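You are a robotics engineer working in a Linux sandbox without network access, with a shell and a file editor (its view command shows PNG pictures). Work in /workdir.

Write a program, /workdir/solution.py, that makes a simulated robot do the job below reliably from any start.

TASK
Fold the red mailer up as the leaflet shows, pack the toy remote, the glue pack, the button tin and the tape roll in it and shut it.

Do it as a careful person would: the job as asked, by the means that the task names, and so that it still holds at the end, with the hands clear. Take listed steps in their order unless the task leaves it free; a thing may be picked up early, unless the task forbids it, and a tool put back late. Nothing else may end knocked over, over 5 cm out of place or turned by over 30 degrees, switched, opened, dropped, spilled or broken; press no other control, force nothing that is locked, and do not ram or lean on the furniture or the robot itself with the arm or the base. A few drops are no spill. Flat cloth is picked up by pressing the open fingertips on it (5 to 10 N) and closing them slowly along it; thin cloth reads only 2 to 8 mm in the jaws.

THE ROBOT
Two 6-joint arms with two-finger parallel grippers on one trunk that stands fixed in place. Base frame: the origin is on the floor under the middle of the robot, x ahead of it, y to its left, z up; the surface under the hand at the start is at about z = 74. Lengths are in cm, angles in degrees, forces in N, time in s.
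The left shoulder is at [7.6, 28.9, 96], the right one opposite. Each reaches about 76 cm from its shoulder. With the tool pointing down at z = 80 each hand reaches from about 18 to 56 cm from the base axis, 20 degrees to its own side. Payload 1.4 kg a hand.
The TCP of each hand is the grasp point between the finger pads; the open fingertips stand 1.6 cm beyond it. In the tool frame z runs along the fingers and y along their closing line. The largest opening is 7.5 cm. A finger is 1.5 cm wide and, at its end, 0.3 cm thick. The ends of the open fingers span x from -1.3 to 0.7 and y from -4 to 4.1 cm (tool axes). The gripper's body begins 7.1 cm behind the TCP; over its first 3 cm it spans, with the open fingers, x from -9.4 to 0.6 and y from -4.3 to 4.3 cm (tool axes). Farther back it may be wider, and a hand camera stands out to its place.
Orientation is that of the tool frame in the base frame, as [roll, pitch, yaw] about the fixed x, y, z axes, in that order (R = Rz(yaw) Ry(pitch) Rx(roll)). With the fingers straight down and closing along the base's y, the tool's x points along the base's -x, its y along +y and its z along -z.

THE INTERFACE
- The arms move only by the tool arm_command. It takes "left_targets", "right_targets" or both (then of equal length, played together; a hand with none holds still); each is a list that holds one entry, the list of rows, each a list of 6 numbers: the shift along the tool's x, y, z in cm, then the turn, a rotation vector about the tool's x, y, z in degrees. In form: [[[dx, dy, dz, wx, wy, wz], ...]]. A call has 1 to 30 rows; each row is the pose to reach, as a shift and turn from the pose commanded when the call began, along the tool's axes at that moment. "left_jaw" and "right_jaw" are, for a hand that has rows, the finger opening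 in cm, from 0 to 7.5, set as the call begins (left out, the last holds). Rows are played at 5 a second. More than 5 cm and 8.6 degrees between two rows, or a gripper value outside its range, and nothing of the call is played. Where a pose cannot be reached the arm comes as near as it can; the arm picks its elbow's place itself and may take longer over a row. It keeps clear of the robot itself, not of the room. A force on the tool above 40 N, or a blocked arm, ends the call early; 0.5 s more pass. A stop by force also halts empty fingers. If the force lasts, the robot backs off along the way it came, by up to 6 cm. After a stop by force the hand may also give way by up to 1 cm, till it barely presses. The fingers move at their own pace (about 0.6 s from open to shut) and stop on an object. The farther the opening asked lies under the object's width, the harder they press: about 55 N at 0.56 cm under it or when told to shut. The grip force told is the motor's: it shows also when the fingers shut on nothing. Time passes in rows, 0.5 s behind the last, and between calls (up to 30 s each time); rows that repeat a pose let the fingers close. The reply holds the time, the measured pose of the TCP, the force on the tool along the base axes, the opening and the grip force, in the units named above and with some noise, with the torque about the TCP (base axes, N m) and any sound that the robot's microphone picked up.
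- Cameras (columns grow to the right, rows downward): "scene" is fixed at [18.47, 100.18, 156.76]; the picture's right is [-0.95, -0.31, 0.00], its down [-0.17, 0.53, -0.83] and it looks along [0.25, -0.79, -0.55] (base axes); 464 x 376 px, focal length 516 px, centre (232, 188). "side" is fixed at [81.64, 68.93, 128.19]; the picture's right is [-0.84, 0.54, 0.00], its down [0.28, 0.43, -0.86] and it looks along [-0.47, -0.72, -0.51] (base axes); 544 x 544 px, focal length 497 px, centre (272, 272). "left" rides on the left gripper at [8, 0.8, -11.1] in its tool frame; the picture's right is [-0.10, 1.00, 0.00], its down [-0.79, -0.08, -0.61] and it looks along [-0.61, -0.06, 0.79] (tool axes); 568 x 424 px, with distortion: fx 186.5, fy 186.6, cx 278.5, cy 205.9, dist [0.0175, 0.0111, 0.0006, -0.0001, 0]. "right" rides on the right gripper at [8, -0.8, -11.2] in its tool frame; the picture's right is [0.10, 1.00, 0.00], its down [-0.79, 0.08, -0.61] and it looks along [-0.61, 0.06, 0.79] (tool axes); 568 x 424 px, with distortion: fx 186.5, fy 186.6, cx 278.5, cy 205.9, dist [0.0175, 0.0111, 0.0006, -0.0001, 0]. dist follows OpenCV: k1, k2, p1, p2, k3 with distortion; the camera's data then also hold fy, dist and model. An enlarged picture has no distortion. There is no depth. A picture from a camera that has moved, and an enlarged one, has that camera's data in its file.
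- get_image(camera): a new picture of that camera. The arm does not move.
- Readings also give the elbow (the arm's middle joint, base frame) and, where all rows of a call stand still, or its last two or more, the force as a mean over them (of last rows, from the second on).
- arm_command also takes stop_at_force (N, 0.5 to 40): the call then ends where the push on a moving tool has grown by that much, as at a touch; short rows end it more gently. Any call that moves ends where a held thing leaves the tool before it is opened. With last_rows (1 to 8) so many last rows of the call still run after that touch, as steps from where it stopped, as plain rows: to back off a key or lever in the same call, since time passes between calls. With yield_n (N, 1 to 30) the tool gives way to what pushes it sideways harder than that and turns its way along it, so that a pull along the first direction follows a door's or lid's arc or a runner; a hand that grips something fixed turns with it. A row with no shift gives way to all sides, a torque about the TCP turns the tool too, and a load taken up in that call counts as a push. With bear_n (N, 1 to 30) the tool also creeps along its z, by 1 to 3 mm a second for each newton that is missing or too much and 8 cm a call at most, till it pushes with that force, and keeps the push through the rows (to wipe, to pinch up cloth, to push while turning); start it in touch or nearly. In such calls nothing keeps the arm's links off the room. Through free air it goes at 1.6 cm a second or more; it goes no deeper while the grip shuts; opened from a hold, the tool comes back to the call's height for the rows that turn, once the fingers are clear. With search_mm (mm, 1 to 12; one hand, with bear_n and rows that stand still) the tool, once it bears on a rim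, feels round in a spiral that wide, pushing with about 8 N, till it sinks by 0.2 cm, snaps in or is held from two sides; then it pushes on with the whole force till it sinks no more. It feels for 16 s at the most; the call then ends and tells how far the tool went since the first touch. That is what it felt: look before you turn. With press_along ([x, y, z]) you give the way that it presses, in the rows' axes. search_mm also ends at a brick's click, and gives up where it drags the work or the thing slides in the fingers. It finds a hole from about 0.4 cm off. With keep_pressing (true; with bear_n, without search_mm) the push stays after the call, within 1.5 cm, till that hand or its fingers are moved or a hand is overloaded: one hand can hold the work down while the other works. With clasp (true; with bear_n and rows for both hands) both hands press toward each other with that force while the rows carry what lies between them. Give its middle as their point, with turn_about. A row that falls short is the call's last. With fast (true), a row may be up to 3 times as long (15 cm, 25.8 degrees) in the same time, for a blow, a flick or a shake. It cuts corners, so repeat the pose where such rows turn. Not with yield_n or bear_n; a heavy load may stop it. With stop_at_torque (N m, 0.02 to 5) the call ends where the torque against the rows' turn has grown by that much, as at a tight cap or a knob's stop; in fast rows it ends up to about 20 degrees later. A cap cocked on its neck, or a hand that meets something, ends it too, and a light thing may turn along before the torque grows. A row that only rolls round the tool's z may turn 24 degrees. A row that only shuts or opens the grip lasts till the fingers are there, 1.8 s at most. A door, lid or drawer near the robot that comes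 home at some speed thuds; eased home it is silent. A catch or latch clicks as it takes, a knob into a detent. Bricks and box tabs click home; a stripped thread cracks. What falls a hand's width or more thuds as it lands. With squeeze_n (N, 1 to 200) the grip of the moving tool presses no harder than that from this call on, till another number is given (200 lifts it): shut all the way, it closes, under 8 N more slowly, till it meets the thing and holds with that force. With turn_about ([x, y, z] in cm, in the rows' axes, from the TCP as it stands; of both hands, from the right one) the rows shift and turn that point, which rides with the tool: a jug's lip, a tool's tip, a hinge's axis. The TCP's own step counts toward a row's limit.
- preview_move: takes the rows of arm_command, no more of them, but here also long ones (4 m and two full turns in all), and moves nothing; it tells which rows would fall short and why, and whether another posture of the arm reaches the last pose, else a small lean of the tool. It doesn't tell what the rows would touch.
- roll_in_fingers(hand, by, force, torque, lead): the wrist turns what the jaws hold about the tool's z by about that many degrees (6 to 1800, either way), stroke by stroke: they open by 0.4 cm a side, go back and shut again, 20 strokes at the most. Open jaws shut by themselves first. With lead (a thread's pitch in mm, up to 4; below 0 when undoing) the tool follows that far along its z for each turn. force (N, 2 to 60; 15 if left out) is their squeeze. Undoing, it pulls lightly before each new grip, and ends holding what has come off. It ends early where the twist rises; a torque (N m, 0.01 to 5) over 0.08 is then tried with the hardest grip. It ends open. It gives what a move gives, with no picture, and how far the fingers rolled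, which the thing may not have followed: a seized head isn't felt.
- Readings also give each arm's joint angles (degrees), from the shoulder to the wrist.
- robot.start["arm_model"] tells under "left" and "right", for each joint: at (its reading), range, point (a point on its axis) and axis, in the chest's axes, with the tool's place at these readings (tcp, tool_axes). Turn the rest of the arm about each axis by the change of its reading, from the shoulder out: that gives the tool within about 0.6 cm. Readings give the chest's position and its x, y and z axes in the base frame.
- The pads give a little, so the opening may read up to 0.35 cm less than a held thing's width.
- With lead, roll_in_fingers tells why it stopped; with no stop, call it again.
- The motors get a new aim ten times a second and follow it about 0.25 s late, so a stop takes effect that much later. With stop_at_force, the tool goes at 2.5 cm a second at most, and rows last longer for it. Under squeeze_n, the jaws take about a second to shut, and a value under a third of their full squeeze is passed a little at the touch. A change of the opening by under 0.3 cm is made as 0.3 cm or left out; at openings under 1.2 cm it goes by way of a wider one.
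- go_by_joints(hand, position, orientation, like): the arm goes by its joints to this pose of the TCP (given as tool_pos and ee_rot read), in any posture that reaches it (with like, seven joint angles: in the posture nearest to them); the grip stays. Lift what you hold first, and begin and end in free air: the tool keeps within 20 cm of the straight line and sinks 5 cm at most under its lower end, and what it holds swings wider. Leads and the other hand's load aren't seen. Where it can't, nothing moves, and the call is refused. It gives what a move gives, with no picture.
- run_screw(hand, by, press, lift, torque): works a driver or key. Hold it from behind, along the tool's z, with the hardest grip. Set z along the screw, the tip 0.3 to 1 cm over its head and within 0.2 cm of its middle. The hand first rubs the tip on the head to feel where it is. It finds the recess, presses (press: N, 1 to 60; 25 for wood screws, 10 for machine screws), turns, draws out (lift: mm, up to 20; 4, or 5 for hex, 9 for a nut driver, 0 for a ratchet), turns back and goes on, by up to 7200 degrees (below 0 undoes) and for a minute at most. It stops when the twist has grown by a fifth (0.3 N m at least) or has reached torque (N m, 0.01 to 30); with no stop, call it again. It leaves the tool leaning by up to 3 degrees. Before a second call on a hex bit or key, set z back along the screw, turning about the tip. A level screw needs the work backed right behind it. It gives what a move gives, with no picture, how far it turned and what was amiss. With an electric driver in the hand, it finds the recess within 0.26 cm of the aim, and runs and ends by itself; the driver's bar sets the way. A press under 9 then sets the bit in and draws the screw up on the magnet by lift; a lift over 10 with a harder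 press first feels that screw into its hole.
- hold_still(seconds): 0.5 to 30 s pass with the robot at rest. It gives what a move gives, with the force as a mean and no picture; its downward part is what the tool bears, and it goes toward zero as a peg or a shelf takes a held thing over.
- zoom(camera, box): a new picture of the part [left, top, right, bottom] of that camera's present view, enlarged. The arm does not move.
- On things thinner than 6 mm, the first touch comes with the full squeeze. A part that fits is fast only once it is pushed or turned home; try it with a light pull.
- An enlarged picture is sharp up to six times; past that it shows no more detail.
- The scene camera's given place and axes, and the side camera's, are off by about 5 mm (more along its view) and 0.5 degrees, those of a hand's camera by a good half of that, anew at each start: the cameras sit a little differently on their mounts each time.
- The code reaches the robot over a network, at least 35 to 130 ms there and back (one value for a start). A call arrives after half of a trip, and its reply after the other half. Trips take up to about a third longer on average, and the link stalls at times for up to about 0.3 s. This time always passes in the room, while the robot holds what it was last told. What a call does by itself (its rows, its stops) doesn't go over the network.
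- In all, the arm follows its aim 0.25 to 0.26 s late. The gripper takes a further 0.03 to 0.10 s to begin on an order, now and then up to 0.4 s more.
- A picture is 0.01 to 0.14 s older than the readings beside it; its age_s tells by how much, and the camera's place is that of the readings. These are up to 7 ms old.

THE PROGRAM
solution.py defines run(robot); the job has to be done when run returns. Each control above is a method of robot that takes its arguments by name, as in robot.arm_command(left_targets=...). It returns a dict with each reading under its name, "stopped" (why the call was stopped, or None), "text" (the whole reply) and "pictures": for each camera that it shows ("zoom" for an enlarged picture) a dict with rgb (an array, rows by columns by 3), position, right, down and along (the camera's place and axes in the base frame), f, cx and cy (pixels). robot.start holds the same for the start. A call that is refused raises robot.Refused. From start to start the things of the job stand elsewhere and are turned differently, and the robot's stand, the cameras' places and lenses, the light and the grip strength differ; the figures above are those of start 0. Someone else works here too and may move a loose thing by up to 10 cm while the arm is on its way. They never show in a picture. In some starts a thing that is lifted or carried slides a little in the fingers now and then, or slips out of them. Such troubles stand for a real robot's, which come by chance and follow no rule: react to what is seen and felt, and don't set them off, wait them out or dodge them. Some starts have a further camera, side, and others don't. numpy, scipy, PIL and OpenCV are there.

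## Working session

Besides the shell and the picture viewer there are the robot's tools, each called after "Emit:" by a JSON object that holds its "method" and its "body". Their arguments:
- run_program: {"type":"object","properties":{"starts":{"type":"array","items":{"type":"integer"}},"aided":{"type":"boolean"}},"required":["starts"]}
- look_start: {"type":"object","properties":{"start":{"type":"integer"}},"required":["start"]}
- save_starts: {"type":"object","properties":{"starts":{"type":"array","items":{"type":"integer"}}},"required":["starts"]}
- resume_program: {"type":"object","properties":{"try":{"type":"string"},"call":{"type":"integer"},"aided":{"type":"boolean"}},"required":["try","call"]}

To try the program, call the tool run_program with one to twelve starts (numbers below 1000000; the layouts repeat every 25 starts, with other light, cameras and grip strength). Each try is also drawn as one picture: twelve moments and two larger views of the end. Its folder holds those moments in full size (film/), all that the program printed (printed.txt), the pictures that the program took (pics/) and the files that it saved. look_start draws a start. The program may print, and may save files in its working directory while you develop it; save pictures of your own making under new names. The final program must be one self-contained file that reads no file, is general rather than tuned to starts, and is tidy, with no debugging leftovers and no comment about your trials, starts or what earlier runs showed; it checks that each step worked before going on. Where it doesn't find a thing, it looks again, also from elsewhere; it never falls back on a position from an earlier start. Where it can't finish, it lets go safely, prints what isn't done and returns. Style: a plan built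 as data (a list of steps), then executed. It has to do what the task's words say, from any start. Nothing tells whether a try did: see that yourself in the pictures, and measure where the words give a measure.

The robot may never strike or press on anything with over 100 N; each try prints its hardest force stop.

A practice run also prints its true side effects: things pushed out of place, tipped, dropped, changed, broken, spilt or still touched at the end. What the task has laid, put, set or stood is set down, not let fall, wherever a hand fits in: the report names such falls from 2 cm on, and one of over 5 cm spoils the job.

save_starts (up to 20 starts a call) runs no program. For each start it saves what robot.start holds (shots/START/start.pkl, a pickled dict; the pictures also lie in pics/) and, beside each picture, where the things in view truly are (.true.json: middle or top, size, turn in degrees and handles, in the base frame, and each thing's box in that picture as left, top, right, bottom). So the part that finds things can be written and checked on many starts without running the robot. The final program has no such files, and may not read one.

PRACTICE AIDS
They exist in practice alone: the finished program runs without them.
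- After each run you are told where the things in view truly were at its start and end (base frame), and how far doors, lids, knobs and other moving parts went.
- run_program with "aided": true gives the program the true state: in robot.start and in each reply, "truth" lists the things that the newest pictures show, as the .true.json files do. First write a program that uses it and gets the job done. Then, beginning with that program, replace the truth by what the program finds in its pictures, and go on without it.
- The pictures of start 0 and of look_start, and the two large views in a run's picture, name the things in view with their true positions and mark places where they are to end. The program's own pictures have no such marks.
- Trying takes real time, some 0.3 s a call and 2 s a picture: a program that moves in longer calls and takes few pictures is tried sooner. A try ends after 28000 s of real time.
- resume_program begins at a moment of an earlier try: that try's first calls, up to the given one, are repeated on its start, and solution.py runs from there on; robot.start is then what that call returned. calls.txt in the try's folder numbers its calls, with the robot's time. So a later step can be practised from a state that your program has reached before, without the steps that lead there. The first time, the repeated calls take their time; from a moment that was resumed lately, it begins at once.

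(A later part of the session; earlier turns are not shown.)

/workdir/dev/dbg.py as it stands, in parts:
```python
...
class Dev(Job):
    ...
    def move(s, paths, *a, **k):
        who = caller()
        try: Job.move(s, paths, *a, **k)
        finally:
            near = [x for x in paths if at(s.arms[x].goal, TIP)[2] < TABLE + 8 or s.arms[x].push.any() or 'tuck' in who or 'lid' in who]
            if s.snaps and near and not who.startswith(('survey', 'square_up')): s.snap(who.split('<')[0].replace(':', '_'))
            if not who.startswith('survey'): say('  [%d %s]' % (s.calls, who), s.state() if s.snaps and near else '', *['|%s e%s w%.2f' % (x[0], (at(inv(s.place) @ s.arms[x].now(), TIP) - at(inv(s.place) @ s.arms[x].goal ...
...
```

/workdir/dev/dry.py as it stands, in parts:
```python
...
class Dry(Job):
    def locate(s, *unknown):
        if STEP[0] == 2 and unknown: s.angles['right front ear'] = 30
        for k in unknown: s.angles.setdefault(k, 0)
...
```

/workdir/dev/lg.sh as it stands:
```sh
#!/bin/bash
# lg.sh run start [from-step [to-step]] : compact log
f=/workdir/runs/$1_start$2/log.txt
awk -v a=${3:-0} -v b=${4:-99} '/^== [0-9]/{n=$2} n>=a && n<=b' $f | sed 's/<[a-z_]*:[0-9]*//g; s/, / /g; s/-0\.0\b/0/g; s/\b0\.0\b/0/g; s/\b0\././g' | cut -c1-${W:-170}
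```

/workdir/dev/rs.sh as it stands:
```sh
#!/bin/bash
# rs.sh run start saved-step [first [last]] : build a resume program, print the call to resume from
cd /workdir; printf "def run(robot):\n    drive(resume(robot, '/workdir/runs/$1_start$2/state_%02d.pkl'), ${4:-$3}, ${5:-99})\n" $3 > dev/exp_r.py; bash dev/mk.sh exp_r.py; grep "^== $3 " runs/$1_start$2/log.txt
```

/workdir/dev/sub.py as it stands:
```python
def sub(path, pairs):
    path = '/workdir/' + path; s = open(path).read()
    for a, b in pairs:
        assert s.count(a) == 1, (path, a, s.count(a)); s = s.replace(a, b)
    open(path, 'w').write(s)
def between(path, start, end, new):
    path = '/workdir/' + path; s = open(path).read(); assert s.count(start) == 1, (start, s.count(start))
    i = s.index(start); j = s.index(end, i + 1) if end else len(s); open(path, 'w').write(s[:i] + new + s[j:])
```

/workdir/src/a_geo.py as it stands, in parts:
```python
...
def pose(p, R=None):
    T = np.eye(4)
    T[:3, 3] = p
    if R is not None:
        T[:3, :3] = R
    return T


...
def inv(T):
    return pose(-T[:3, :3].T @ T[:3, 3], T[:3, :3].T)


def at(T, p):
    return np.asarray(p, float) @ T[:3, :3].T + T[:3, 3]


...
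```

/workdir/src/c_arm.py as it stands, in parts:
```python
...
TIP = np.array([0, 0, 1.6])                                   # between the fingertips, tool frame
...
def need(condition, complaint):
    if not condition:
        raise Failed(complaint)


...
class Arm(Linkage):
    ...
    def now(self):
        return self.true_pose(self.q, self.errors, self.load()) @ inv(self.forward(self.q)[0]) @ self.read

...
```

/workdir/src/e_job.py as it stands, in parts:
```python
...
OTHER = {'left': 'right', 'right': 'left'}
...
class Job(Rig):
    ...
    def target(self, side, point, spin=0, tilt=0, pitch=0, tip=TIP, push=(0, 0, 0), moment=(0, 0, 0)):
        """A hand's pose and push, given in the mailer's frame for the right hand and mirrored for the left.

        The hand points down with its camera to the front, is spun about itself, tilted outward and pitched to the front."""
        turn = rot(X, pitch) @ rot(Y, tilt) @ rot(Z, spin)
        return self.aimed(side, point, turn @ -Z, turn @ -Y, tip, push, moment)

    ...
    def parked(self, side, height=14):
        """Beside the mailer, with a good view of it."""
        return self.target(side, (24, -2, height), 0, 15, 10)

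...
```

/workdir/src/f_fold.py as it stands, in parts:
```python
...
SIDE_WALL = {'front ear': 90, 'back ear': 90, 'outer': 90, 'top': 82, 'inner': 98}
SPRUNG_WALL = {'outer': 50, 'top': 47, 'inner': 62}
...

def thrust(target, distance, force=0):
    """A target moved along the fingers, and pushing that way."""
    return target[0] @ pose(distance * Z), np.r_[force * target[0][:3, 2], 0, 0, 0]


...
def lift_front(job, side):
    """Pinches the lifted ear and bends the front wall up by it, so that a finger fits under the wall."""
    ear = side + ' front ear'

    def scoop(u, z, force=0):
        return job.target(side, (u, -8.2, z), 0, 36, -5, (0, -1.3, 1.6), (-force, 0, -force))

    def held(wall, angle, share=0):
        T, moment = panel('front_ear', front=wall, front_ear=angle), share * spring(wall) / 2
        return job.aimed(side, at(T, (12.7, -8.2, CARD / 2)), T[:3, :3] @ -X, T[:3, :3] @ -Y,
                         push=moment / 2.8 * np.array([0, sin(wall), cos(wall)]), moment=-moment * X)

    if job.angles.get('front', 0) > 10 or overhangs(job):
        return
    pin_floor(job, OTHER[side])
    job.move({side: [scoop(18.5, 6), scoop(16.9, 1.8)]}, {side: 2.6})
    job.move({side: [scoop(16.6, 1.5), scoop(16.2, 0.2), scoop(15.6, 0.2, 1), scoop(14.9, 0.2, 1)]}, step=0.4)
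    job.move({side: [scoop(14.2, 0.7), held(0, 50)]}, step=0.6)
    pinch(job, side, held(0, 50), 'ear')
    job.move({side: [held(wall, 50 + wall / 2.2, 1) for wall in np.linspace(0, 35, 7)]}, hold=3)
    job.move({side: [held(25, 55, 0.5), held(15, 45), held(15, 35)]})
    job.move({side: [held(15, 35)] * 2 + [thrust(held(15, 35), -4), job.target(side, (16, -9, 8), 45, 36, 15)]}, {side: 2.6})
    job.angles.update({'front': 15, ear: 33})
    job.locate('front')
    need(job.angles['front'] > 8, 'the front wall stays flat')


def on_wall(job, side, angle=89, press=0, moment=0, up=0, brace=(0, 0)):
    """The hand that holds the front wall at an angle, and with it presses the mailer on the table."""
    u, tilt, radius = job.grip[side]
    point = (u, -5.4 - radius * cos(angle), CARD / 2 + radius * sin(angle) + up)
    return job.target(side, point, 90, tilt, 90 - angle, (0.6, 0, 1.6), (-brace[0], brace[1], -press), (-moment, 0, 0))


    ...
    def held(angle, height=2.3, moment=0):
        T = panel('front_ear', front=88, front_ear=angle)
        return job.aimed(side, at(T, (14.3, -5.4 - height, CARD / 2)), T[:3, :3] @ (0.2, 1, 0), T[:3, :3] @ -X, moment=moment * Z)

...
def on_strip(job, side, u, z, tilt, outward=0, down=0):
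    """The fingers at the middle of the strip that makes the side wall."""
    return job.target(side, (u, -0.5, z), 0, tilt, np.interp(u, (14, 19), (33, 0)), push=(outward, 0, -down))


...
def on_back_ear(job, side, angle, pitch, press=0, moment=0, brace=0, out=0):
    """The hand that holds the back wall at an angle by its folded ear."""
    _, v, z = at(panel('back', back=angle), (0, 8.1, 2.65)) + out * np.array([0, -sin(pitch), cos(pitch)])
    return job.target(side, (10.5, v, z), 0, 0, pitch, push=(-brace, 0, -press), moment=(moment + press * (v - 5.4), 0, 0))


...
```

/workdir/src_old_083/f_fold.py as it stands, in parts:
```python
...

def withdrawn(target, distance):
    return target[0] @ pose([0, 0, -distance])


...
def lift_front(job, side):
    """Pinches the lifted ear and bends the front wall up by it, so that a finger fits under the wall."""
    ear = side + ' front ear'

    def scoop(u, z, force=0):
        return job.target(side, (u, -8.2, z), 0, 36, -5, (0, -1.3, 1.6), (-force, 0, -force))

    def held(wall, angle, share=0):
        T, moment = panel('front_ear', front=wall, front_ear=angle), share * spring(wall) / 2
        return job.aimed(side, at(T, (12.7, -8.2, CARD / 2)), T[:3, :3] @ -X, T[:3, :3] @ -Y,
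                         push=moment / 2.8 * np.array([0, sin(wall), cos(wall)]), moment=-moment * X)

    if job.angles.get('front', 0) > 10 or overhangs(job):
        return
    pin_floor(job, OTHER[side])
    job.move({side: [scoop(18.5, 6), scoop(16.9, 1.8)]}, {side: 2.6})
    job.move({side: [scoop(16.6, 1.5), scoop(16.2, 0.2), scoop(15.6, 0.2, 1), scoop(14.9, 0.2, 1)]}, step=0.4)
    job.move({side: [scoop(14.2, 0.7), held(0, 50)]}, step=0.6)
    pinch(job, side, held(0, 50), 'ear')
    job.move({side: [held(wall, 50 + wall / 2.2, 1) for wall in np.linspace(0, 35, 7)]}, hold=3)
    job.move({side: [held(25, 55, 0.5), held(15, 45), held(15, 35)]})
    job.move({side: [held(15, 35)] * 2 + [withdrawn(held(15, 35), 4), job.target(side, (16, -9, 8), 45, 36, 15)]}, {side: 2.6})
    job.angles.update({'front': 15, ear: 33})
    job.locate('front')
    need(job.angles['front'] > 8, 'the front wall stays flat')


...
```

Emit:
{"method": "resume_program", "body": {"try": "082_start7", "call": 257, "aided": true}}

```text
start 7: the program ran to its end; ended at 449 s after 92 calls; force stops 0; side effects: mailer front is still touched; mailer right inner is still touched; picture: runs/089_start7/film.png
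truly, at the start (base frame, cm): red mailer middle [47.3, -1.6, 74.1], turned -81.0 degrees; toy remote middle [59.5, 33.4, 75.7], turned 171.0 degrees; red mailer inside top [47.7, -1.5, 74.3], turned -81.0 degrees; glue pack middle [56.5, -43.6, 75.8], turned 65.0 degrees; button tin middle [67.0, -46.8, 75.8], turned 73.0 degrees; tape roll middle [72.2, 30.9, 75.7], turned -101.0 degrees; red mailer right front ear middle [41.3, -15.6, 74.1], turned to -0.0 degrees (shut 90.0, open 0.0); red mailer right outer wall middle [49.5, -15.1, 74.1], turned to -0.0 degrees (shut 90.0, open 0.0); red mailer right wall top middle [50.0, -18.3, 74.1], turned to 0.0 degrees (shut 90.0, open 0.0); red mailer front wall middle [39.1, -2.9, 74.1], turned to -0.0 degrees (shut 90.0, open 0.0); red mailer right inner wall middle [50.5, -21.5, 74.1], turned to 0.0 degrees (shut 90.0, open 0.0); red mailer right back ear middle [57.4, -13.0, 74.1], turned to 0.0 degrees (shut 90.0, open 0.0); red mailer back wall middle [55.5, -0.3, 74.1], turned to -0.0 degrees (shut 90.0, open 0.0); red mailer left front ear middle [37.2, 9.8, 74.1], turned to -0.0 degrees (shut 90.0, open 0.0); red mailer right lid wing middle [65.5, -10.6, 74.1], turned to 0.0 degrees (shut 90.0, open 0.0); red mailer left outer wall middle [45.1, 12.0, 74.1], turned to -0.0 degrees (shut 90.0, open 0.0)
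truly, at the end (base frame, cm): red mailer middle [40.2, 0.5, 74.1], turned -84.0 degrees; toy remote middle [59.5, 33.4, 75.7], turned 171.0 degrees; red mailer inside top [40.6, 0.6, 74.3], turned -84.0 degrees; glue pack middle [56.5, -43.6, 75.8], turned 65.0 degrees; button tin middle [67.0, -46.8, 75.8], turned 73.0 degrees; tape roll middle [72.2, 30.9, 75.7], turned -101.0 degrees; red mailer right front ear middle [38.3, -10.3, 77.0], turned to 89.5 degrees (shut 90.0, open 0.0); red mailer right inner wall middle [41.3, -9.6, 77.2], turned to 98.8 degrees (shut 90.0, open 0.0); red mailer right outer wall middle [41.4, -10.3, 77.1], turned to 89.6 degrees (shut 90.0, open 0.0); red mailer right wall top middle [41.3, -10.0, 80.0], turned to 80.4 degrees (shut 90.0, open 0.0); red mailer front wall middle [34.8, -0.1, 77.0], turned to 88.8 degrees (shut 90.0, open 0.0); red mailer right back ear middle [44.4, -9.6, 77.0], turned to 89.5 degrees (shut 90.0, open 0.0); red mailer back wall middle [45.7, 1.1, 77.1], turned to 88.9 degrees (shut 90.0, open 0.0); red mailer right lid wing middle [47.1, -10.7, 85.3], turned to 0.6 degrees (shut 90.0, open 0.0); red mailer lid middle [45.9, 1.1, 85.2], turned to -0.6 degrees (shut 90.0, open 0.0); red mailer left lid wing middle [44.7, 12.9, 85.2], turned to -1.2 degrees (shut 90.0, open 0.0)
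truly, parts that move: red mailer right front ear turns from 90 (shut) to 0 (open) degrees: -0 at the start, -0 to 90.6 on the way, 89.5 at the end; red mailer right outer wall turns from 90 (shut) to 0 (open) degrees: -0 at the start, -0 to 90.5 on the way, 89.6 at the end; red mailer right wall top turns from 90 (shut) to 0 (open) degrees: 0 at the start, 0 to 96.2 on the way, 80.4 at the end; red mailer front wall turns from 90 (shut) to 0 (open) degrees: -0 at the start, -0 to 90.6 on the way, 88.8 at the end; red mailer right inner wall turns from 90 (shut) to 0 (open) degrees: 0 at the start, 0 to 110.3 on the way, 98.8 at the end; red mailer right back ear turns from 90 (shut) to 0 (open) degrees: 0 at the start, 0 to 91.2 on the way, 89.5 at the end; red mailer back wall turns from 90 (shut) to 0 (open) degrees: -0 at the start, -0 to 91.3 on the way, 88.9 at the end; red mailer left front ear turns from 90 (shut) to 0 (open) degrees: -0 at the start, -0 to 90.3 on the way, 89.5 at the end
step 16 roll the left side wall in call 348 Failed('the tabs of the side wall did not click home')
```

```bash
cd /workdir; W=200 bash dev/lg.sh 089 7 14 17 | grep -v "moved\|hold_wall\|release_wall" | sed 's/ [LR][BF]E=[0-9]*//g' | head -60
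```

```text
== 14 roll the right side wall in call 257 t 323
  [259 close_side:13] front=82 back=88 LO=9 RO=12 d(0 0 -0) |r e[.2 0 0] w0.00 |l e[.3 .1 .1] w0.20 F[-.6 -.7 -10.2]
  [261 close_side:14] front=82 back=88 LO=9 RO=90 RI=4 d(-.1 -.2 -0) |r e[-.5 0 .1] w0.00 F[-.7 -.2 .2] |l e[.3 0 0] w0.20 F[.5 -.4 -10.5]
  [263 close_side:16] front=82 back=88 LO=9 RO=90 RT=12 RI=9 d(-.3 -.4 -1) |r e[.6 -.3 -.1] w2.96 F[-2.6 .5 -1.0]
  [266 close_side:17] front=82 back=88 LO=9 RO=90 RT=94 RI=52 d(-.4 -.3 -1) |r e[-.5 -.7 -.5] w3.03 F[1.4 .1 -2.4]
  [268 close_side:24] front=82 back=88 LO=9 RO=90 RT=96 RI=64 d(-.4 -.3 -1) |r e[-.1 -.5 -.3] w3.03 F[2.0 .8 -2.8]
  [270 close_side:27] front=82 back=88 LO=9 RO=89 RT=95 RI=67 d(-.1 -.2 1) |r e[-.6 0 0] w2.41 |l e[.1 -.7 -.5] w0.31 F[-.7 .1 -10.1]
  [272 close_side:27] front=82 back=88 LO=9 RO=89 RT=87 RI=78 d(-.1 -.2 1) |r e[-.4 0 .1] w2.11 |l e[0 -.8 -.6] w0.31 F[-.7 0 -9.9]
  [274 close_side:27] front=82 back=88 LO=9 RO=89 RT=87 RI=78 d(-.1 -.2 1) |r e[-.4 0 .1] w2.07 |l e[0 -.8 -.6] w0.27 F[-.7 0 -9.7]
  [276 close_side:27] front=82 back=88 LO=9 RO=89 RT=85 RI=81 d(-.1 -.2 1) |r e[-.4 0 0] w2.01 |l e[0 -.8 -.6] w0.27 F[-.7 .1 -9.7]
  [278 close_side:27] front=82 back=88 LO=9 RO=90 RT=70 RI=110 d(-.1 -.2 2) |r e[.1 0 0] w0.92 |l e[0 -.8 -.6] w0.24 F[-.8 .2 -9.8]
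  [280 close_side:32] front=82 back=88 LO=9 RO=90 RT=71 RI=109 d(-.3 .6 5) |r e[-.3 1.2 .6] w0.95 F[-.1 -.8 -2.1]
  [282 close_side:33] front=82 back=88 LO=9 RO=90 RT=72 RI=107 d(-.3 .6 5) |r e[-.3 .4 .3] w3.03
  [284 close_side:27] front=82 back=88 LO=9 RO=90 RT=73 RI=107 d(-.3 .4 5) |r e[-.1 -.4 -.1] w0.99 |l e[-.3 -.8 -.7] w0.31 F[-.3 .2 -10.0]
  [286 close_side:33] front=82 back=88 LO=9 RO=90 RT=74 RI=105 d(-.3 .4 5) |r e[.1 -.1 -.1] w2.99
  [287 close_side:36]  |r e[-.1 .2 .1] w2.99
  [288 close_side:37]  |r e[0 -.1 0] w0.00
  !! call 289 close_side:38 heard: click click
  [290 close_side:38] front=82 back=88 LO=9 RO=90 RT=80 RI=99 d(-.3 .4 5) |r e[-.3 .2 .5] w0.00 F[-.3 1.5 -13.6]
  [291 close_side:39]  |r e[-.1 .2 .1] w0.00
  [292 close_side:40]  |r e[0 .1 -.1] w0.00
  <295 locate close_side:44 t=376> (40.8 .7 -85) ag .79 front=88 back=91 LO=9 d(0 0 0) | err lid+2 tuck-2
== 15 let go of the back wall call 296 t 378
  [306 leave_back:5] front=91 back=91 LO=9 d(-.1 -.3 0) up0.1/2 |l e[0 -1.1 -.9] w0.31
  [307 leave_back:6]  |l e[-.2 0 -.1] w2.99
  <310 locate leave_back:7 t=392> (40.6 .8 -85) ag .79 front=90 back=89 LO=9 d(-.1 0 0) | err lid+3 tuck+2
== 16 roll the left side wall in call 311 t 394
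  [313 close_side:13] front=90 back=89 LO=9 d(0 0 0) |l e[-.5 -.1 0] w0.00 |r e[0 .2 -.2] w0.24 F[.4 -1.0 -10.8]
  [315 close_side:14] front=89 back=89 LO=88 LT=10 LI=4 d(.1 .1 0) |l e[.6 0 .1] w0.00 F[.4 -.3 .6] |r e[0 .1 -.2] w0.24 F[-.6 -1.0 -10.7]
  [317 close_side:16] front=89 back=89 LO=90 LT=17 LI=9 d(.1 .1 0) |l e[-.3 0 0] w2.99 F[2.3 -.3 -.4]
  [320 close_side:17] front=89 back=89 LO=90 LT=100 LI=42 d(.1 .1 0) |l e[.7 -.3 -.3] w3.03 F[-1.8 0 -2.4]
  [322 close_side:24] front=89 back=89 LO=90 LT=99 LI=59 d(.1 .1 0) |l e[.2 -.2 -.1] w3.03 F[-2.1 .5 -2.6]
  [324 close_side:27] front=89 back=89 LO=89 LT=98 LI=62 d(.2 .1 -1) |l e[.8 -.2 0] w2.41 |r e[.2 0 -.4] w0.31 F[1.2 -1.1 -8.5]
  [326 close_side:27] front=89 back=89 LO=89 LT=98 LI=63 d(.2 .1 -1) |l e[.8 -.2 0] w2.41 |r e[.2 0 -.4] w0.31 F[1.2 -1.1 -8.5]
  [328 close_side:27] front=89 back=89 LO=89 LT=96 LI=66 d(.2 .1 -1) |l e[.8 -.2 0] w2.35 |r e[.2 0 -.4] w0.31 F[1.3 -1.1 -8.4]
  [330 close_side:27] front=89 back=89 LO=89 LT=94 LI=68 d(.2 .1 -1) |l e[.8 -.2 0] w2.28 |r e[.2 0 -.4] w0.27 F[1.2 -1.1 -8.4]
  [332 close_side:27] front=89 back=89 LO=90 LT=85 LI=80 d(.2 .1 -1) |l e[.7 -.2 0] w2.04 |r e[.2 0 -.4] w0.27 F[1.2 -1.1 -8.5]
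  [334 close_side:27] front=89 back=89 LO=90 LT=70 LI=110 d(.2 .1 -1) |l e[.1 -.1 0] w0.85 |r e[.2 0 -.4] w0.24 F[1.2 -1.1 -8.4]
  [336 close_side:32] front=87 back=89 LO=90 LT=71 LI=110 d(.7 1.2 -3) |l e[.7 1.0 .6] w0.85 F[-.5 -.1 -2.7]
  [338 close_side:33] front=87 back=89 LO=90 LT=70 LI=109 d(.6 1.1 -2) |l e[.3 .2 .1] w3.06
  [340 close_side:27] front=88 back=89 LO=90 LT=69 LI=109 d(.5 .1 0) |l e[.5 -.2 0] w1.02 |r e[.7 .1 -.8] w0.31 F[.4 -1.5 -7.8]
  [342 close_side:33] front=88 back=89 LO=90 LT=70 LI=109 d(.6 0 0) |l e[-.2 -.1 -.3] w3.03
  [343 close_side:36]  |l e[.2 .2 .2] w3.03
  [344 close_side:37]  |l e[.1 .1 .2] w0.00
  [346 close_side:38] front=89 back=89 LO=90 LT=70 LI=109 d(.6 -.3 0) |l e[-1.9 -3.3 -2.8] w0.00 F[-.1 .1 -1.1]
  [347 close_side:39]  |l e[0 .1 .1] w0.00
  [348 close_side:40]  |l e[0 .1 -.1] w0.00
Traceback (most recent call last):
  File "solution.py" line 1130 in close_side
    need(job.clicks > clicks 'the tabs of the side wall did not click home')
    ~~~~^^^^^^^^^^^^^^^^^^^^^^^^^^^^^^^^^^^^^^^^^^^^^^^^^^^^^^^^^^^^^^^^^^^^^
  File "solution.py" line 174 in need
    raise Failed(complaint)
<run_path>.Failed: the tabs of the side wall did not click home
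```

```bash
cd /workdir; for s in 0 3 8; do W=150 bash dev/lg.sh 082 $s 14 16 | grep "close_side\|==" | grep -v "locate\|== 15\|:1[346]\]" | sed 's/ [LR][BF]E=[0-9]*//g; s/|[lr] e[^|]*$//2' | grep "=\|click" | cut -c1-120; done; sed -n '/^def close_side/,/^def leave_back/p' runs/082_start0/solution.py | sed -n 12,40p
```

```text
== 14 roll the right side wall in call 303 t 362
  [312 close_side:17] front=82 back=88 LT=10 RO=90 RT=96 RI=46 d(-.3 -.2 -1) |r e[-.6 -.3 -.3] w3.01
  [314 close_side:24] front=82 back=88 LT=10 RO=90 RT=98 RI=61 d(-.3 -.2 -1) |r e[-.2 -.2 -.2] w3.01
  [316 close_side:26] front=82 back=88 LT=10 RO=89 RT=96 RI=64 d(-.2 0 1) |r e[-.7 .4 .8] w2.33 |l e[.2 -.1 .1] w0.29
  [318 close_side:26] front=82 back=88 LT=10 RO=90 RT=91 RI=71 d(-.2 0 1) |r e[-.7 .4 .8] w2.20 |l e[.2 -.1 .1] w0.24
  [320 close_side:26] front=82 back=88 LT=10 RO=90 RT=70 RI=110 d(-.2 .1 1) |r e[0 .5 .7] w0.84 |l e[.2 -.1 .1] w0.22
  [322 close_side:29] front=82 back=88 LT=10 RO=90 RT=70 RI=109 d(-.2 .1 1) |r e[-.3 .2 .2] w3.04
  !! call 323 close_side:30 heard: click click
  [324 close_side:30] front=82 back=88 LT=10 RO=90 RT=81 RI=99 d(-.2 .1 1) |r e[-.1 -.5 -.4] w0.95
  [326 close_side:32] front=82 back=88 LT=10 RO=90 RT=81 RI=98 d(-.2 .1 1) |r e[.3 0 .1] w3.04
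  [330 close_side:35] front=82 back=88 LT=10 RO=90 RT=81 RI=98 d(-.2 .1 1) |r e[-.2 .1 .3] w0.00
== 16 roll the left side wall in call 351 t 428
  [360 close_side:17] front=90 back=90 LO=90 LT=100 LI=41 d(0 0 -1) |l e[.5 -.4 -.3] w3.01
  [362 close_side:24] front=90 back=90 LO=90 LT=99 LI=59 d(0 0 -1) |l e[.1 -.2 -.2] w3.01
  [364 close_side:26] front=90 back=90 LO=90 LT=98 LI=61 d(0 0 -1) |l e[.6 -.2 .8] w2.46 |r e[.1 0 .1] w0.29
  [366 close_side:26] front=90 back=90 LO=90 LT=90 LI=71 d(0 0 -1) |l e[.5 -.2 .7] w2.29 |r e[.1 0 .1] w0.29
  [368 close_side:26] front=90 back=90 LO=90 LT=70 LI=110 d(.1 .2 -2) |l e[-.1 .2 .7] w0.86 |r e[.1 .1 .1] w0.26
  [370 close_side:29] front=90 back=90 LO=90 LT=70 LI=109 d(.1 .2 -2) |l e[.1 .3 .1] w2.95
  [372 close_side:30] front=90 back=90 LO=90 LT=78 LI=102 d(.1 .2 -2) |l e[.1 -.3 .6] w0.90
  [374 close_side:32] front=90 back=90 LO=90 LT=78 LI=101 d(.1 .2 -2) |l e[.5 .4 .9] w2.99
  !! call 377 close_side:35 heard: click click
  [378 close_side:35] front=90 back=90 LO=90 LT=83 LI=97 d(.1 .2 -2) |l e[.3 .1 .4] w0.00
== 14 roll the right side wall in call 288 t 356
  [297 close_side:17] front=83 back=88 RO=90 RT=98 RI=45 d(-.3 -.3 -2) |r e[-.6 -.2 -.2] w3.00
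  [299 close_side:24] front=83 back=88 RO=90 RT=99 RI=60 d(-.3 -.3 -2) |r e[-.4 -.1 -.2] w3.04
  [301 close_side:26] front=83 back=88 RO=89 RT=97 RI=63 d(-.2 -.2 -1) |r e[-.8 .2 .8] w2.38 |l e[.2 0 .3] w0.26
  [303 close_side:26] front=83 back=88 RO=90 RT=91 RI=71 d(-.2 -.2 -1) |r e[-.8 .2 .8] w2.24 |l e[.1 .1 .3] w0.23
  [305 close_side:26] front=83 back=88 RO=90 RT=76 RI=104 d(-.3 -.1 0) |r e[-.2 .4 .7] w0.86 |l e[.1 .1 .3] w0.20
  [307 close_side:29] front=83 back=88 RO=90 RT=80 RI=99 d(-.3 -.1 0) |r e[-.1 .2 .3] w2.94
  !! call 308 close_side:30 heard: click click
  [309 close_side:30] front=83 back=88 RO=90 RT=81 RI=99 d(-.2 0 0) |r e[-.1 .1 .6] w0.89
  [311 close_side:32] front=83 back=88 RO=90 RT=82 RI=98 d(-.2 0 0) |r e[-.2 .2 .7] w2.97
  [315 close_side:35] front=83 back=88 RO=90 RT=82 RI=98 d(-.2 0 0) |r e[-.1 .2 .5] w0.00
== 16 roll the left side wall in call 336 t 423
  [345 close_side:17] front=90 back=88 LO=90 LT=100 LI=41 d(0 0 -0) |l e[.5 -.4 -.1] w3.00
  [347 close_side:24] front=90 back=88 LO=90 LT=99 LI=59 d(0 0 -0) |l e[.1 -.3 0] w3.04
  [349 close_side:26] front=90 back=88 LO=90 LT=98 LI=61 d(0 0 -0) |l e[.7 -.2 .7] w2.51 |r e[.1 .2 .1] w0.30
  [351 close_side:26] front=90 back=88 LO=90 LT=94 LI=67 d(0 0 -0) |l e[.7 -.2 .8] w2.38 |r e[.1 .2 .1] w0.26
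  [353 close_side:26] front=89 back=88 LO=90 LT=78 LI=103 d(.1 .2 -1) |l e[0 .1 .7] w0.86 |r e[0 .2 .1] w0.26
  !! call 354 close_side:29 heard: click click
  [355 close_side:29] front=89 back=88 LO=90 LT=80 LI=99 d(.1 .2 -1) |l e[.2 .2 .3] w2.94
  [357 close_side:30] front=90 back=88 LO=90 LT=81 LI=99 d(0 .2 -1) |l e[0 -.3 .8] w0.89
  [359 close_side:32] front=90 back=88 LO=90 LT=82 LI=98 d(0 .2 -1) |l e[.2 .3 .9] w3.00
  [363 close_side:35] front=90 back=88 LO=90 LT=86 LI=93 d(0 .2 -0) |l e[.4 .2 .5] w0.00
== 14 roll the right side wall in call 288 t 360
  [297 close_side:17] front=86 back=87 LT=10 RO=90 RT=99 RI=43 d(-.3 -.1 -1) |r e[-.6 -.6 -.1] w3.00
  [299 close_side:24] front=86 back=87 LT=10 RO=90 RT=99 RI=60 d(-.3 -.1 -1) |r e[-.3 -.5 -.1] w3.04
  [301 close_side:26] front=86 back=87 LT=10 RO=89 RT=98 RI=62 d(-.2 .1 -0) |r e[-.8 0 .7] w2.44 |l e[.2 -.2 -.1] w0.26
  [303 close_side:26] front=86 back=87 LT=10 RO=90 RT=92 RI=70 d(-.2 .1 -0) |r e[-.7 0 .7] w2.28 |l e[.1 -.2 -.1] w0.23
  [305 close_side:26] front=86 back=87 LT=10 RO=90 RT=70 RI=111 d(-.2 .1 1) |r e[-.1 .2 .7] w0.86 |l e[.1 -.2 -.1] w0.20
  [307 close_side:29] front=86 back=87 LT=10 RO=90 RT=70 RI=106 d(-.2 .1 1) |r e[0 .1 .1] w3.04
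  !! call 308 close_side:30 heard: click click
  [309 close_side:30] front=86 back=87 LT=10 RO=90 RT=82 RI=99 d(-.2 .1 1) |r e[-.1 -.7 -.2] w0.86
  [311 close_side:32] front=86 back=87 LT=10 RO=90 RT=82 RI=98 d(-.2 .1 1) |r e[-.1 -.1 .1] w2.97
  [315 close_side:35] front=86 back=87 LT=10 RO=90 RT=82 RI=98 d(-.2 .1 1) |r e[-.3 .1 .4] w0.00
== 16 roll the left side wall in call 336 t 428
  [345 close_side:17] front=90 back=89 LO=90 LT=100 LI=42 d(0 .1 -1) |l e[.5 -.4 -.3] w3.00
  [347 close_side:24] front=90 back=89 LO=90 LT=99 LI=59 d(0 .1 -1) |l e[.1 -.2 -.2] w3.00
  [349 close_side:26] front=90 back=89 LO=90 LT=98 LI=61 d(0 .1 -1) |l e[.7 -.2 .8] w2.44 |r e[.1 0 0] w0.30
  [351 close_side:26] front=90 back=89 LO=90 LT=93 LI=68 d(0 .1 -1) |l e[.6 -.2 .8] w2.31 |r e[.1 0 0] w0.26
  [353 close_side:26] front=90 back=89 LO=90 LT=72 LI=108 d(.1 .2 -1) |l e[0 .1 .8] w0.86 |r e[.1 .1 0] w0.26
  [355 close_side:29] front=90 back=89 LO=90 LT=80 LI=100 d(.1 .2 -1) |l e[.1 .1 .1] w3.04
  !! call 356 close_side:30 heard: click click
  [357 close_side:30] front=90 back=89 LO=90 LT=81 LI=99 d(.1 .2 -1) |l e[0 -.1 .7] w0.89
  [359 close_side:32] front=90 back=89 LO=90 LT=82 LI=98 d(.1 .2 -1) |l e[.2 .5 .8] w3.00
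  [363 close_side:35] front=90 back=89 LO=90 LT=82 LI=98 d(.1 .2 -1) |l e[.3 .1 .4] w0.00

    if job.angles.get(side + ' outer', 0) < 30:
        job.move({side: path((25, 9, 35), (24.3, 2, 40), (23.4, 0.7, 40), (21.3, 0.7, 40)), helper: holding(0)}, {side: 0}, step=2)
        job.move({side: path((19.5, 3.8, 40, -0.5, -1), (16.6, 6.5, 35, -1.3, -0.9), (13.6, 7.8, 22, -1.5, -0.5), (11.2, 8.4, 8, -1.5)),
                  helper: holding(1)}, step=0.8, turn=5)
        job.move({side: path((11, 8.4, 4, -1.5))}, {side: 3}, hold=2)
        job.move({side: path((10.3, 7.5, 4, -1.5, 2), (9.9, 6.5, 4, -1.5, 4), (9.9, 5.7, 4, -1.5, 8), (9.9, 5.3, 4, -1.5, 8),
                             (9.9, 4, 0, 0.5, 4))}, step=0.1)
    else:
        job.move({side: path((17, 12, 33), (13, 6.2, 33)), helper: holding(0)}, {side: 7.5}, step=2)
        job.move({side: path((9.5, 7, 36), (8, 7.3, 38, -1.5)), helper: holding(1)}, step=0.8)
        job.move({side: path((10.1, 6.2, 42, -1.5))}, {side: 2.2}, step=0.8, hold=2)
        job.move({side: path((10, 5.4, 22, -1.5, 3), (10, 4.2, 0, -0.5, 4))}, step=0.1, turn=2)
    job.move({side: path((9.9, 2.2, 0, 1.5, 2.5))}, step=0.2, hold=2)
    for squeeze in (10, 25, 200):
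        job.move({side: path((10.45, 1.2, 0)), helper: holding(0)}, {side: 0}, step=0.25, hold=5, squeeze_n=squeeze)
        if arm.width < 1.15:
            break
    job.move({side: path((10.45, 1.2, 0), (10.45, 1.2, 0), (10.45, 1.2, 0), (10.45, 2.6, 0))}, {side: 3}, squeeze_n=200)
    job.move({side: path((10.45, 1.8, 0, 0, 2), (10.45, 1.2, 0, 0, 12), (10.45, 1, 0, 0, 16), (10.45, 1, 0, 0, 4))}, {side: 0},
             step=0.12, hold=1, squeeze_n=6)
    job.move({side: path((10.45, 1, 0))}, {side: 3}, hold=2, squeeze_n=200)
    job.move({side: path((10.45, 8.5, 0))}, step=2)
    job.move({side: path((10.35, 8.5, 0))}, {side: 0}, hold=2)
    job.move({side: path((10.35, 6.2, 0), (10.35, 6.15, 0, 0, 10))}, step=0.7, hold=3)
    job.move({side: path((10.35, 6.2, 0), (10.35, 9, 0))}, step=1)
    job.move({side: [job.target(side, (17, -3, 12), 0, 12, 25), job.parked(side)]})
    job.angles.update({f'{side} {name}': angle for name, angle in (SIDE_WALL if job.clicks > clicks else SPRUNG_WALL).items()})
    need(job.clicks > clicks, 'the tabs of the side wall did not click home')
```

```bash
cd /workdir; python3 - <<'EOF'
from PIL import Image
import glob
fs=[glob.glob('/workdir/runs/089_start7/s%d_*.jpg'%n)[0] for n in (320,322,330,334,336,346)]
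ims=[Image.open(f) for f in fs]; w,h=ims[0].size
M=Image.new('RGB',(3*380,2*380))
for j,i in enumerate(ims): M.paste(i.crop((w*.1,h*.15,w*.8,h*.85)).resize((380,380)),((j%3)*380,(j//3)*380))
M.save('/tmp/m.png')
EOF
```

```text
(no output)
```

View /tmp/m.png

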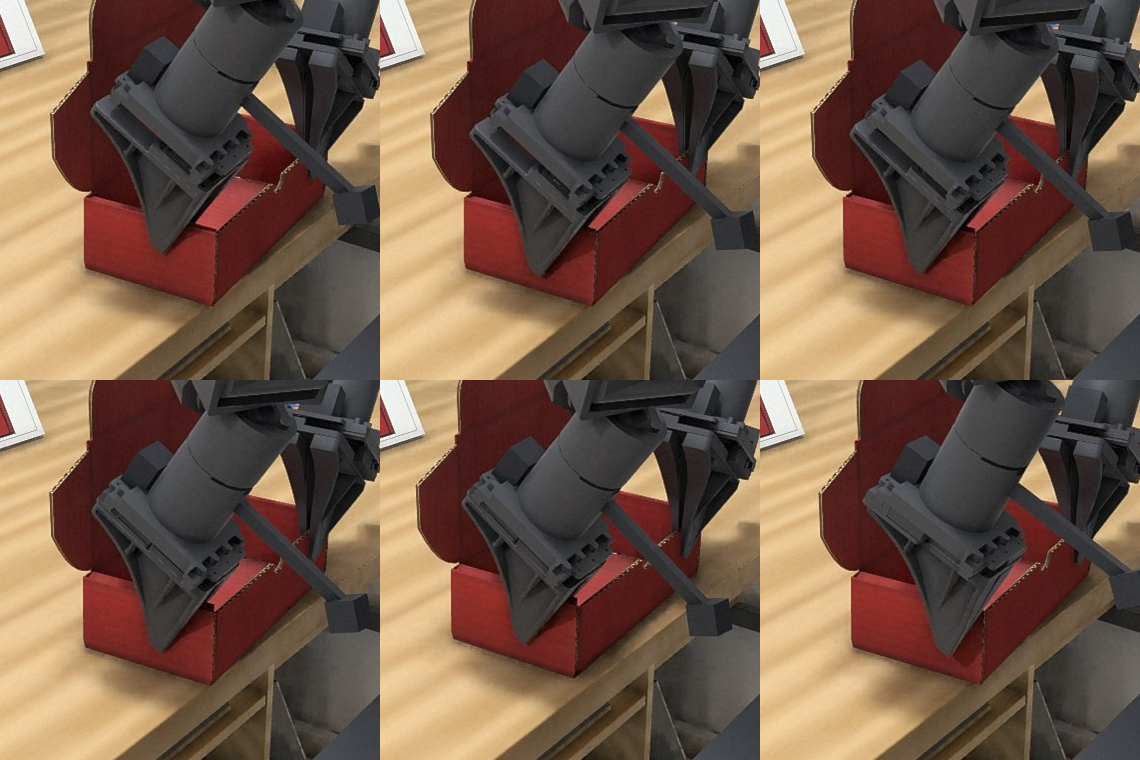

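```bash
cd /workdir; cat > /tmp/e1.py <<'EOF'
exec(open('/workdir/dev/sub.py').read())
between('src/f_fold.py', 'def close_side', 'def leave_back', '''def steadying(job, side, brace=0):
    """The hand that keeps the tray still while the other closes a side."""
    if job.holder == 'back':
        return on_back_ear(job, side, 88, 43, 12, 32, brace)
    return on_wall(job, side, 89, 12, 8, brace=(brace, 0))


def roll_strip(job, side):
    """Pushes the side strip up and rolls it over the ears with one finger; ends with a finger on each side of the wall."""
    helper = OTHER[side]

    def path(*rows):
        return [on_strip(job, side, *row) for row in rows]

    if job.angles.get(side + ' outer', 0) < 30:
        job.move({side: path((25, 9, 35), (24.3, 2, 40), (23.4, 0.7, 40), (21.3, 0.7, 40)), helper: steadying(job, helper)},
                 {side: 0}, step=2)
        job.move({side: path((19.5, 3.8, 40, -0.5, -1), (16.6, 6.5, 35, -1.3, -0.9), (13.6, 7.8, 22, -1.5, -0.5), (11.2, 8.4, 8, -1.5)),
                  helper: steadying(job, helper, 1)}, step=0.8, turn=5)
        job.move({side: path((11, 8.4, 4, -1.5))}, {side: 3}, hold=2)
        job.move({side: path((10.3, 7.5, 4, -1.5, 2), (9.9, 6.5, 4, -1.5, 4), (9.9, 5.7, 4, -1.5, 8), (9.9, 5.3, 4, -1.5, 8),
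                             (9.9, 4, 0, 0.5, 4))}, step=0.1)
    else:
        job.move({side: path((17, 12, 33), (13, 6.2, 33)), helper: steadying(job, helper)}, {side: 7.5}, step=2)
        job.move({side: path((9.5, 7, 36), (8, 7.3, 38, -1.5)), helper: steadying(job, helper, 1)}, step=0.8)
        job.move({side: path((10.1, 6.2, 42, -1.5))}, {side: 2.2}, step=0.8, hold=2)
        job.move({side: path((10, 5.4, 22, -1.5, 3), (10, 4.2, 0, -0.5, 4))}, step=0.1, turn=2)
    job.move({side: path((9.9, 2.2, 0, 1.5, 2.5))}, step=0.2, hold=2)


def close_side(job, side):
    """Rolls the side wall in, pinches its two layers together and draws the inner one down until its tabs click into the floor."""
    helper, arm, clicks = OTHER[side], job.arms[side], job.clicks

    def wall(z, down=0, u=10.45):
        return job.target(side, (u, -0.5, z), 0, 0, 33, push=(0, down / 5, -down))

    roll_strip(job, side)
    for force in (20, 24, 28, 28):
        job.move({side: wall(2), helper: steadying(job, helper)}, {side: 0}, step=0.25, hold=8, squeeze_n=6)
        caught = arm.width < 1.03
        if not caught:
            job.move({side: wall(2)}, {side: 0}, hold=5, squeeze_n=200)
        force = 16 if caught else force
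        job.move({side: [wall(1.8, 0.7 * force), wall(1, force), wall(1.4, 4), wall(1.5)]}, step=0.15, hold=1)
        found = arm.sign * at(inv(job.place) @ arm.now(), TIP)[0]
        job.move({side: wall(1.5, u=found)}, {side: 3}, hold=2, squeeze_n=200)
        if caught or job.clicks > clicks:
            break
    job.move({side: wall(8.5, u=found)}, step=2)
    for u in found + np.array([-0.1, -0.35, 0.15]):
        if caught and job.clicks == clicks:
            job.move({side: wall(8.5, u=u)}, {side: 0}, hold=2)
            job.move({side: [wall(6.3, u=u), wall(6.15, 4, u), wall(6.1, 11, u)]}, step=0.7, hold=3)
            job.move({side: [wall(6.2, u=u), wall(9, u=u)]}, step=1)
    job.move({side: [job.target(side, (17, -3, 12), 0, 12, 25), job.parked(side)]})
    seated = job.clicks > clicks
    job.angles.update({f'{side} {name}': angle for name, angle in (SIDE_WALL if seated or caught else SPRUNG_WALL).items()})
    need(seated, 'the tabs of the side wall did not click home')
    job.angles.update(front=88, back=88)
    job.locate()


''')
sub('src/f_fold.py', [('''def thrust(target, distance, force=0):
    """A target moved along the fingers, and pushing that way."""
    return target[0] @ pose(distance * Z), np.r_[force * target[0][:3, 2], 0, 0, 0]
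''', '''def withdrawn(target, distance):
    return target[0] @ pose(-distance * Z)
'''), ('thrust(held(15, 35), -4)', 'withdrawn(held(15, 35), 4)')])
EOF
python3 /tmp/e1.py; FULL=1 python3 dev/dry.py 7 40.5 0.5 -88 14 17 | grep -v BOX; bash dev/rs.sh 082 7 14 14 17
```

```text
== 14 roll the right side wall in call 257 t 323
```

Emit:
{"method": "resume_program", "body": {"try": "082_start7", "call": 257, "aided": true}}

```text
start 7: the program ran to its end; ended at 408 s after 56 calls; force stops 0; side effects: mailer left back ear is still touched; mailer lid is still touched; mailer left dust is still touched; picture: runs/090_start7/film.png
truly, at the start (base frame, cm): red mailer middle [47.3, -1.6, 74.1], turned -81.0 degrees; toy remote middle [59.5, 33.4, 75.7], turned 171.0 degrees; red mailer inside top [47.7, -1.5, 74.3], turned -81.0 degrees; glue pack middle [56.5, -43.6, 75.8], turned 65.0 degrees; button tin middle [67.0, -46.8, 75.8], turned 73.0 degrees; tape roll middle [72.2, 30.9, 75.7], turned -101.0 degrees; red mailer right front ear middle [41.3, -15.6, 74.1], turned to -0.0 degrees (shut 90.0, open 0.0); red mailer right outer wall middle [49.5, -15.1, 74.1], turned to -0.0 degrees (shut 90.0, open 0.0); red mailer right wall top middle [50.0, -18.3, 74.1], turned to 0.0 degrees (shut 90.0, open 0.0); red mailer front wall middle [39.1, -2.9, 74.1], turned to -0.0 degrees (shut 90.0, open 0.0); red mailer right inner wall middle [50.5, -21.5, 74.1], turned to 0.0 degrees (shut 90.0, open 0.0); red mailer right back ear middle [57.4, -13.0, 74.1], turned to 0.0 degrees (shut 90.0, open 0.0); red mailer back wall middle [55.5, -0.3, 74.1], turned to -0.0 degrees (shut 90.0, open 0.0); red mailer left front ear middle [37.2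, 9.8, 74.1], turned to -0.0 degrees (shut 90.0, open 0.0); red mailer right lid wing middle [65.5, -10.6, 74.1], turned to 0.0 degrees (shut 90.0, open 0.0); red mailer left outer wall middle [45.1, 12.0, 74.1], turned to -0.0 degrees (shut 90.0, open 0.0)
truly, at the end (base frame, cm): red mailer middle [40.1, 1.1, 74.1], turned -88.0 degrees; toy remote middle [59.5, 33.4, 75.7], turned 171.0 degrees; red mailer inside top [40.5, 1.1, 74.3], turned -88.0 degrees; glue pack middle [56.5, -43.6, 75.8], turned 65.0 degrees; button tin middle [67.0, -46.8, 75.8], turned 73.0 degrees; tape roll middle [72.2, 30.9, 75.7], turned -101.0 degrees; red mailer left back ear middle [42.6, 11.7, 76.8], turned to 89.5 degrees (shut 90.0, open 0.0); red mailer left outer wall middle [39.6, 14.8, 74.6], turned to 9.0 degrees (shut 90.0, open 0.0); red mailer left front ear middle [36.2, 11.7, 77.2], turned to 85.2 degrees (shut 90.0, open 0.0); red mailer left wall top middle [39.5, 18.0, 75.1], turned to 1.1 degrees (shut 90.0, open 0.0); red mailer left lid wing middle [44.9, 13.1, 85.2], turned to -0.2 degrees (shut 90.0, open 0.0); red mailer left inner wall middle [39.4, 21.1, 75.7], turned to 1.2 degrees (shut 90.0, open 0.0); red mailer back wall middle [45.3, 1.2, 77.1], turned to 92.0 degrees (shut 90.0, open 0.0); red mailer front wall middle [34.2, 0.9, 77.0], turned to 81.5 degrees (shut 90.0, open 0.0); red mailer lid middle [45.2, 1.2, 85.2], turned to -2.0 degrees (shut 90.0, open 0.0); red mailer right wall top middle [40.5, -13.3, 79.0], turned to 51.4 degrees (shut 90.0, open 0.0)
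truly, parts that move: red mailer right front ear turns from 90 (shut) to 0 (open) degrees: -0 at the start, -0 to 95.2 on the way, 85 at the end; red mailer right outer wall turns from 90 (shut) to 0 (open) degrees: -0 at the start, -0 to 90.5 on the way, 51 at the end; red mailer right wall top turns from 90 (shut) to 0 (open) degrees: 0 at the start, 0 to 96.2 on the way, 51.4 at the end; red mailer front wall turns from 90 (shut) to 0 (open) degrees: -0 at the start, -0 to 81.5 on the way, 81.5 at the end; red mailer right inner wall turns from 90 (shut) to 0 (open) degrees: 0 at the start, 0 to 111.8 on the way, 66.1 at the end; red mailer right back ear turns from 90 (shut) to 0 (open) degrees: 0 at the start, 0 to 91.3 on the way, 89.5 at the end; red mailer back wall turns from 90 (shut) to 0 (open) degrees: -0 at the start, -0 to 92 on the way, 92 at the end; red mailer left front ear turns from 90 (shut) to 0 (open) degrees: -0 at the start, -0 to 85.4 on the way, 85.2 at the end
step 14 roll the right side wall in call 312 Failed('the tabs of the side wall did not click home')
```

```bash
cd /workdir; W=200 bash dev/lg.sh 090 7 14 17 | grep -v "moved\|hold_wall\|release_wall\|roll_strip" | sed 's/ [LR][BF]E=[0-9]*//g' | head -60
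```

```text
== 14 roll the right side wall in call 257 t 323
  [270 close_side:9] front=82 back=88 LO=9 RO=89 RT=92 RI=71 d(-.1 -.1 -0) |r e[-.6 -.1 0] w2.31 |l e[.2 -.2 -.1] w0.27 F[-.5 0 -10.6]
  [272 close_side:12] front=82 back=88 LO=9 RO=90 RT=69 RI=111 d(-.2 0 1) |r e[0 .1 .1] w0.85
  [274 close_side:14] front=82 back=88 LO=9 RO=90 RT=70 RI=110 d(-.2 -.1 1) |r e[-.1 0 .6] w0.85
  [276 close_side:16] front=82 back=88 LO=9 RO=89 RT=71 RI=94 d(-.2 -.1 1) |r e[-.2 .3 .1] w3.03
  [278 close_side:9] front=82 back=88 LO=9 RO=90 RT=70 RI=106 d(-.2 -.1 1) |r e[-.2 .3 .2] w1.22 |l e[0 -.4 -.3] w0.27 F[-.3 .1 -10.7]
  [280 close_side:12] front=82 back=88 LO=9 RO=90 RT=68 RI=112 d(-.3 -.1 1) |r e[-.1 .2 .2] w0.85
  [282 close_side:14] front=82 back=88 LO=9 RO=90 RT=68 RI=112 d(-.3 -.1 1) |r e[-.1 .2 .7] w0.85
  [284 close_side:16] front=82 back=88 LO=9 RO=89 RT=69 RI=94 d(-.3 -.1 1) |r e[-.4 .3 .3] w3.03
  [286 close_side:9] front=82 back=88 LO=9 RO=90 RT=70 RI=104 d(-.3 -.1 1) |r e[-.3 .3 .1] w1.29 |l e[-.1 -.4 -.3] w0.27 F[-.3 .1 -10.8]
  [288 close_side:12] front=82 back=88 LO=9 RO=90 RT=69 RI=111 d(-.3 -.2 1) |r e[-.1 .2 .1] w0.85
  [290 close_side:14] front=82 back=88 LO=9 RO=90 RT=69 RI=111 d(-.3 -.2 1) |r e[-.1 .2 .6] w0.85
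  [292 close_side:16] front=82 back=88 LO=9 RO=89 RT=69 RI=96 d(-.3 -.2 1) |r e[-.2 .3 .2] w3.06
  [294 close_side:9] front=82 back=88 LO=9 RO=90 RT=69 RI=111 d(-.3 -.2 1) |r e[-.2 .3 .3] w0.85 |l e[-.1 -.5 -.4] w0.27 F[-.4 .4 -10.8]
  [296 close_side:14] front=82 back=88 LO=9 RO=90 RT=70 RI=111 d(-.4 -.4 -0) |r e[-.2 0 -.4] w0.95
  [298 close_side:16] front=82 back=88 LO=9 RO=89 RT=68 RI=96 d(-.4 -.4 -0) |r e[-.5 0 .1] w2.96
  [299 close_side:19]  |r e[.1 .3 .1] w2.96
  [300 close_side:22]  |r e[0 0 .1] w0.00
  [302 close_side:23] front=82 back=88 LO=9 RO=56 RT=52 RI=65 d(-.4 -.3 1) |r e[-.5 .2 .6] w0.00 F[-.1 3.8 -14.3]
  [303 close_side:24]  |r e[-.4 -.2 -.1] w0.00
  [304 close_side:22]  |r e[-.1 0 -.1] w0.00
  [306 close_side:23] front=82 back=88 LO=9 RO=55 RT=49 RI=68 d(-.4 -.3 1) |r e[-.4 .2 .7] w0.00 F[-.3 4.2 -15.2]
  [307 close_side:24]  |r e[-.1 0 -.1] w0.00
  [308 close_side:22]  |r e[0 -.1 -.1] w0.00
  [310 close_side:23] front=82 back=88 LO=9 RO=51 RT=51 RI=66 d(-.4 -.3 1) |r e[0 .1 .6] w0.00 F[-.7 4.2 -15.2]
  [311 close_side:24]  |r e[.2 .2 .1] w0.00
  [312 close_side:25]  |r e[.1 0 -.1] w0.00
Traceback (most recent call last):
  File "solution.py" line 1145 in close_side
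    need(seated 'the tabs of the side wall did not click home')
    ~~~~^^^^^^^^^^^^^^^^^^^^^^^^^^^^^^^^^^^^^^^^^^^^^^^^^^^^^^^^
  File "solution.py" line 174 in need
    raise Failed(complaint)
<run_path>.Failed: the tabs of the side wall did not click home
```

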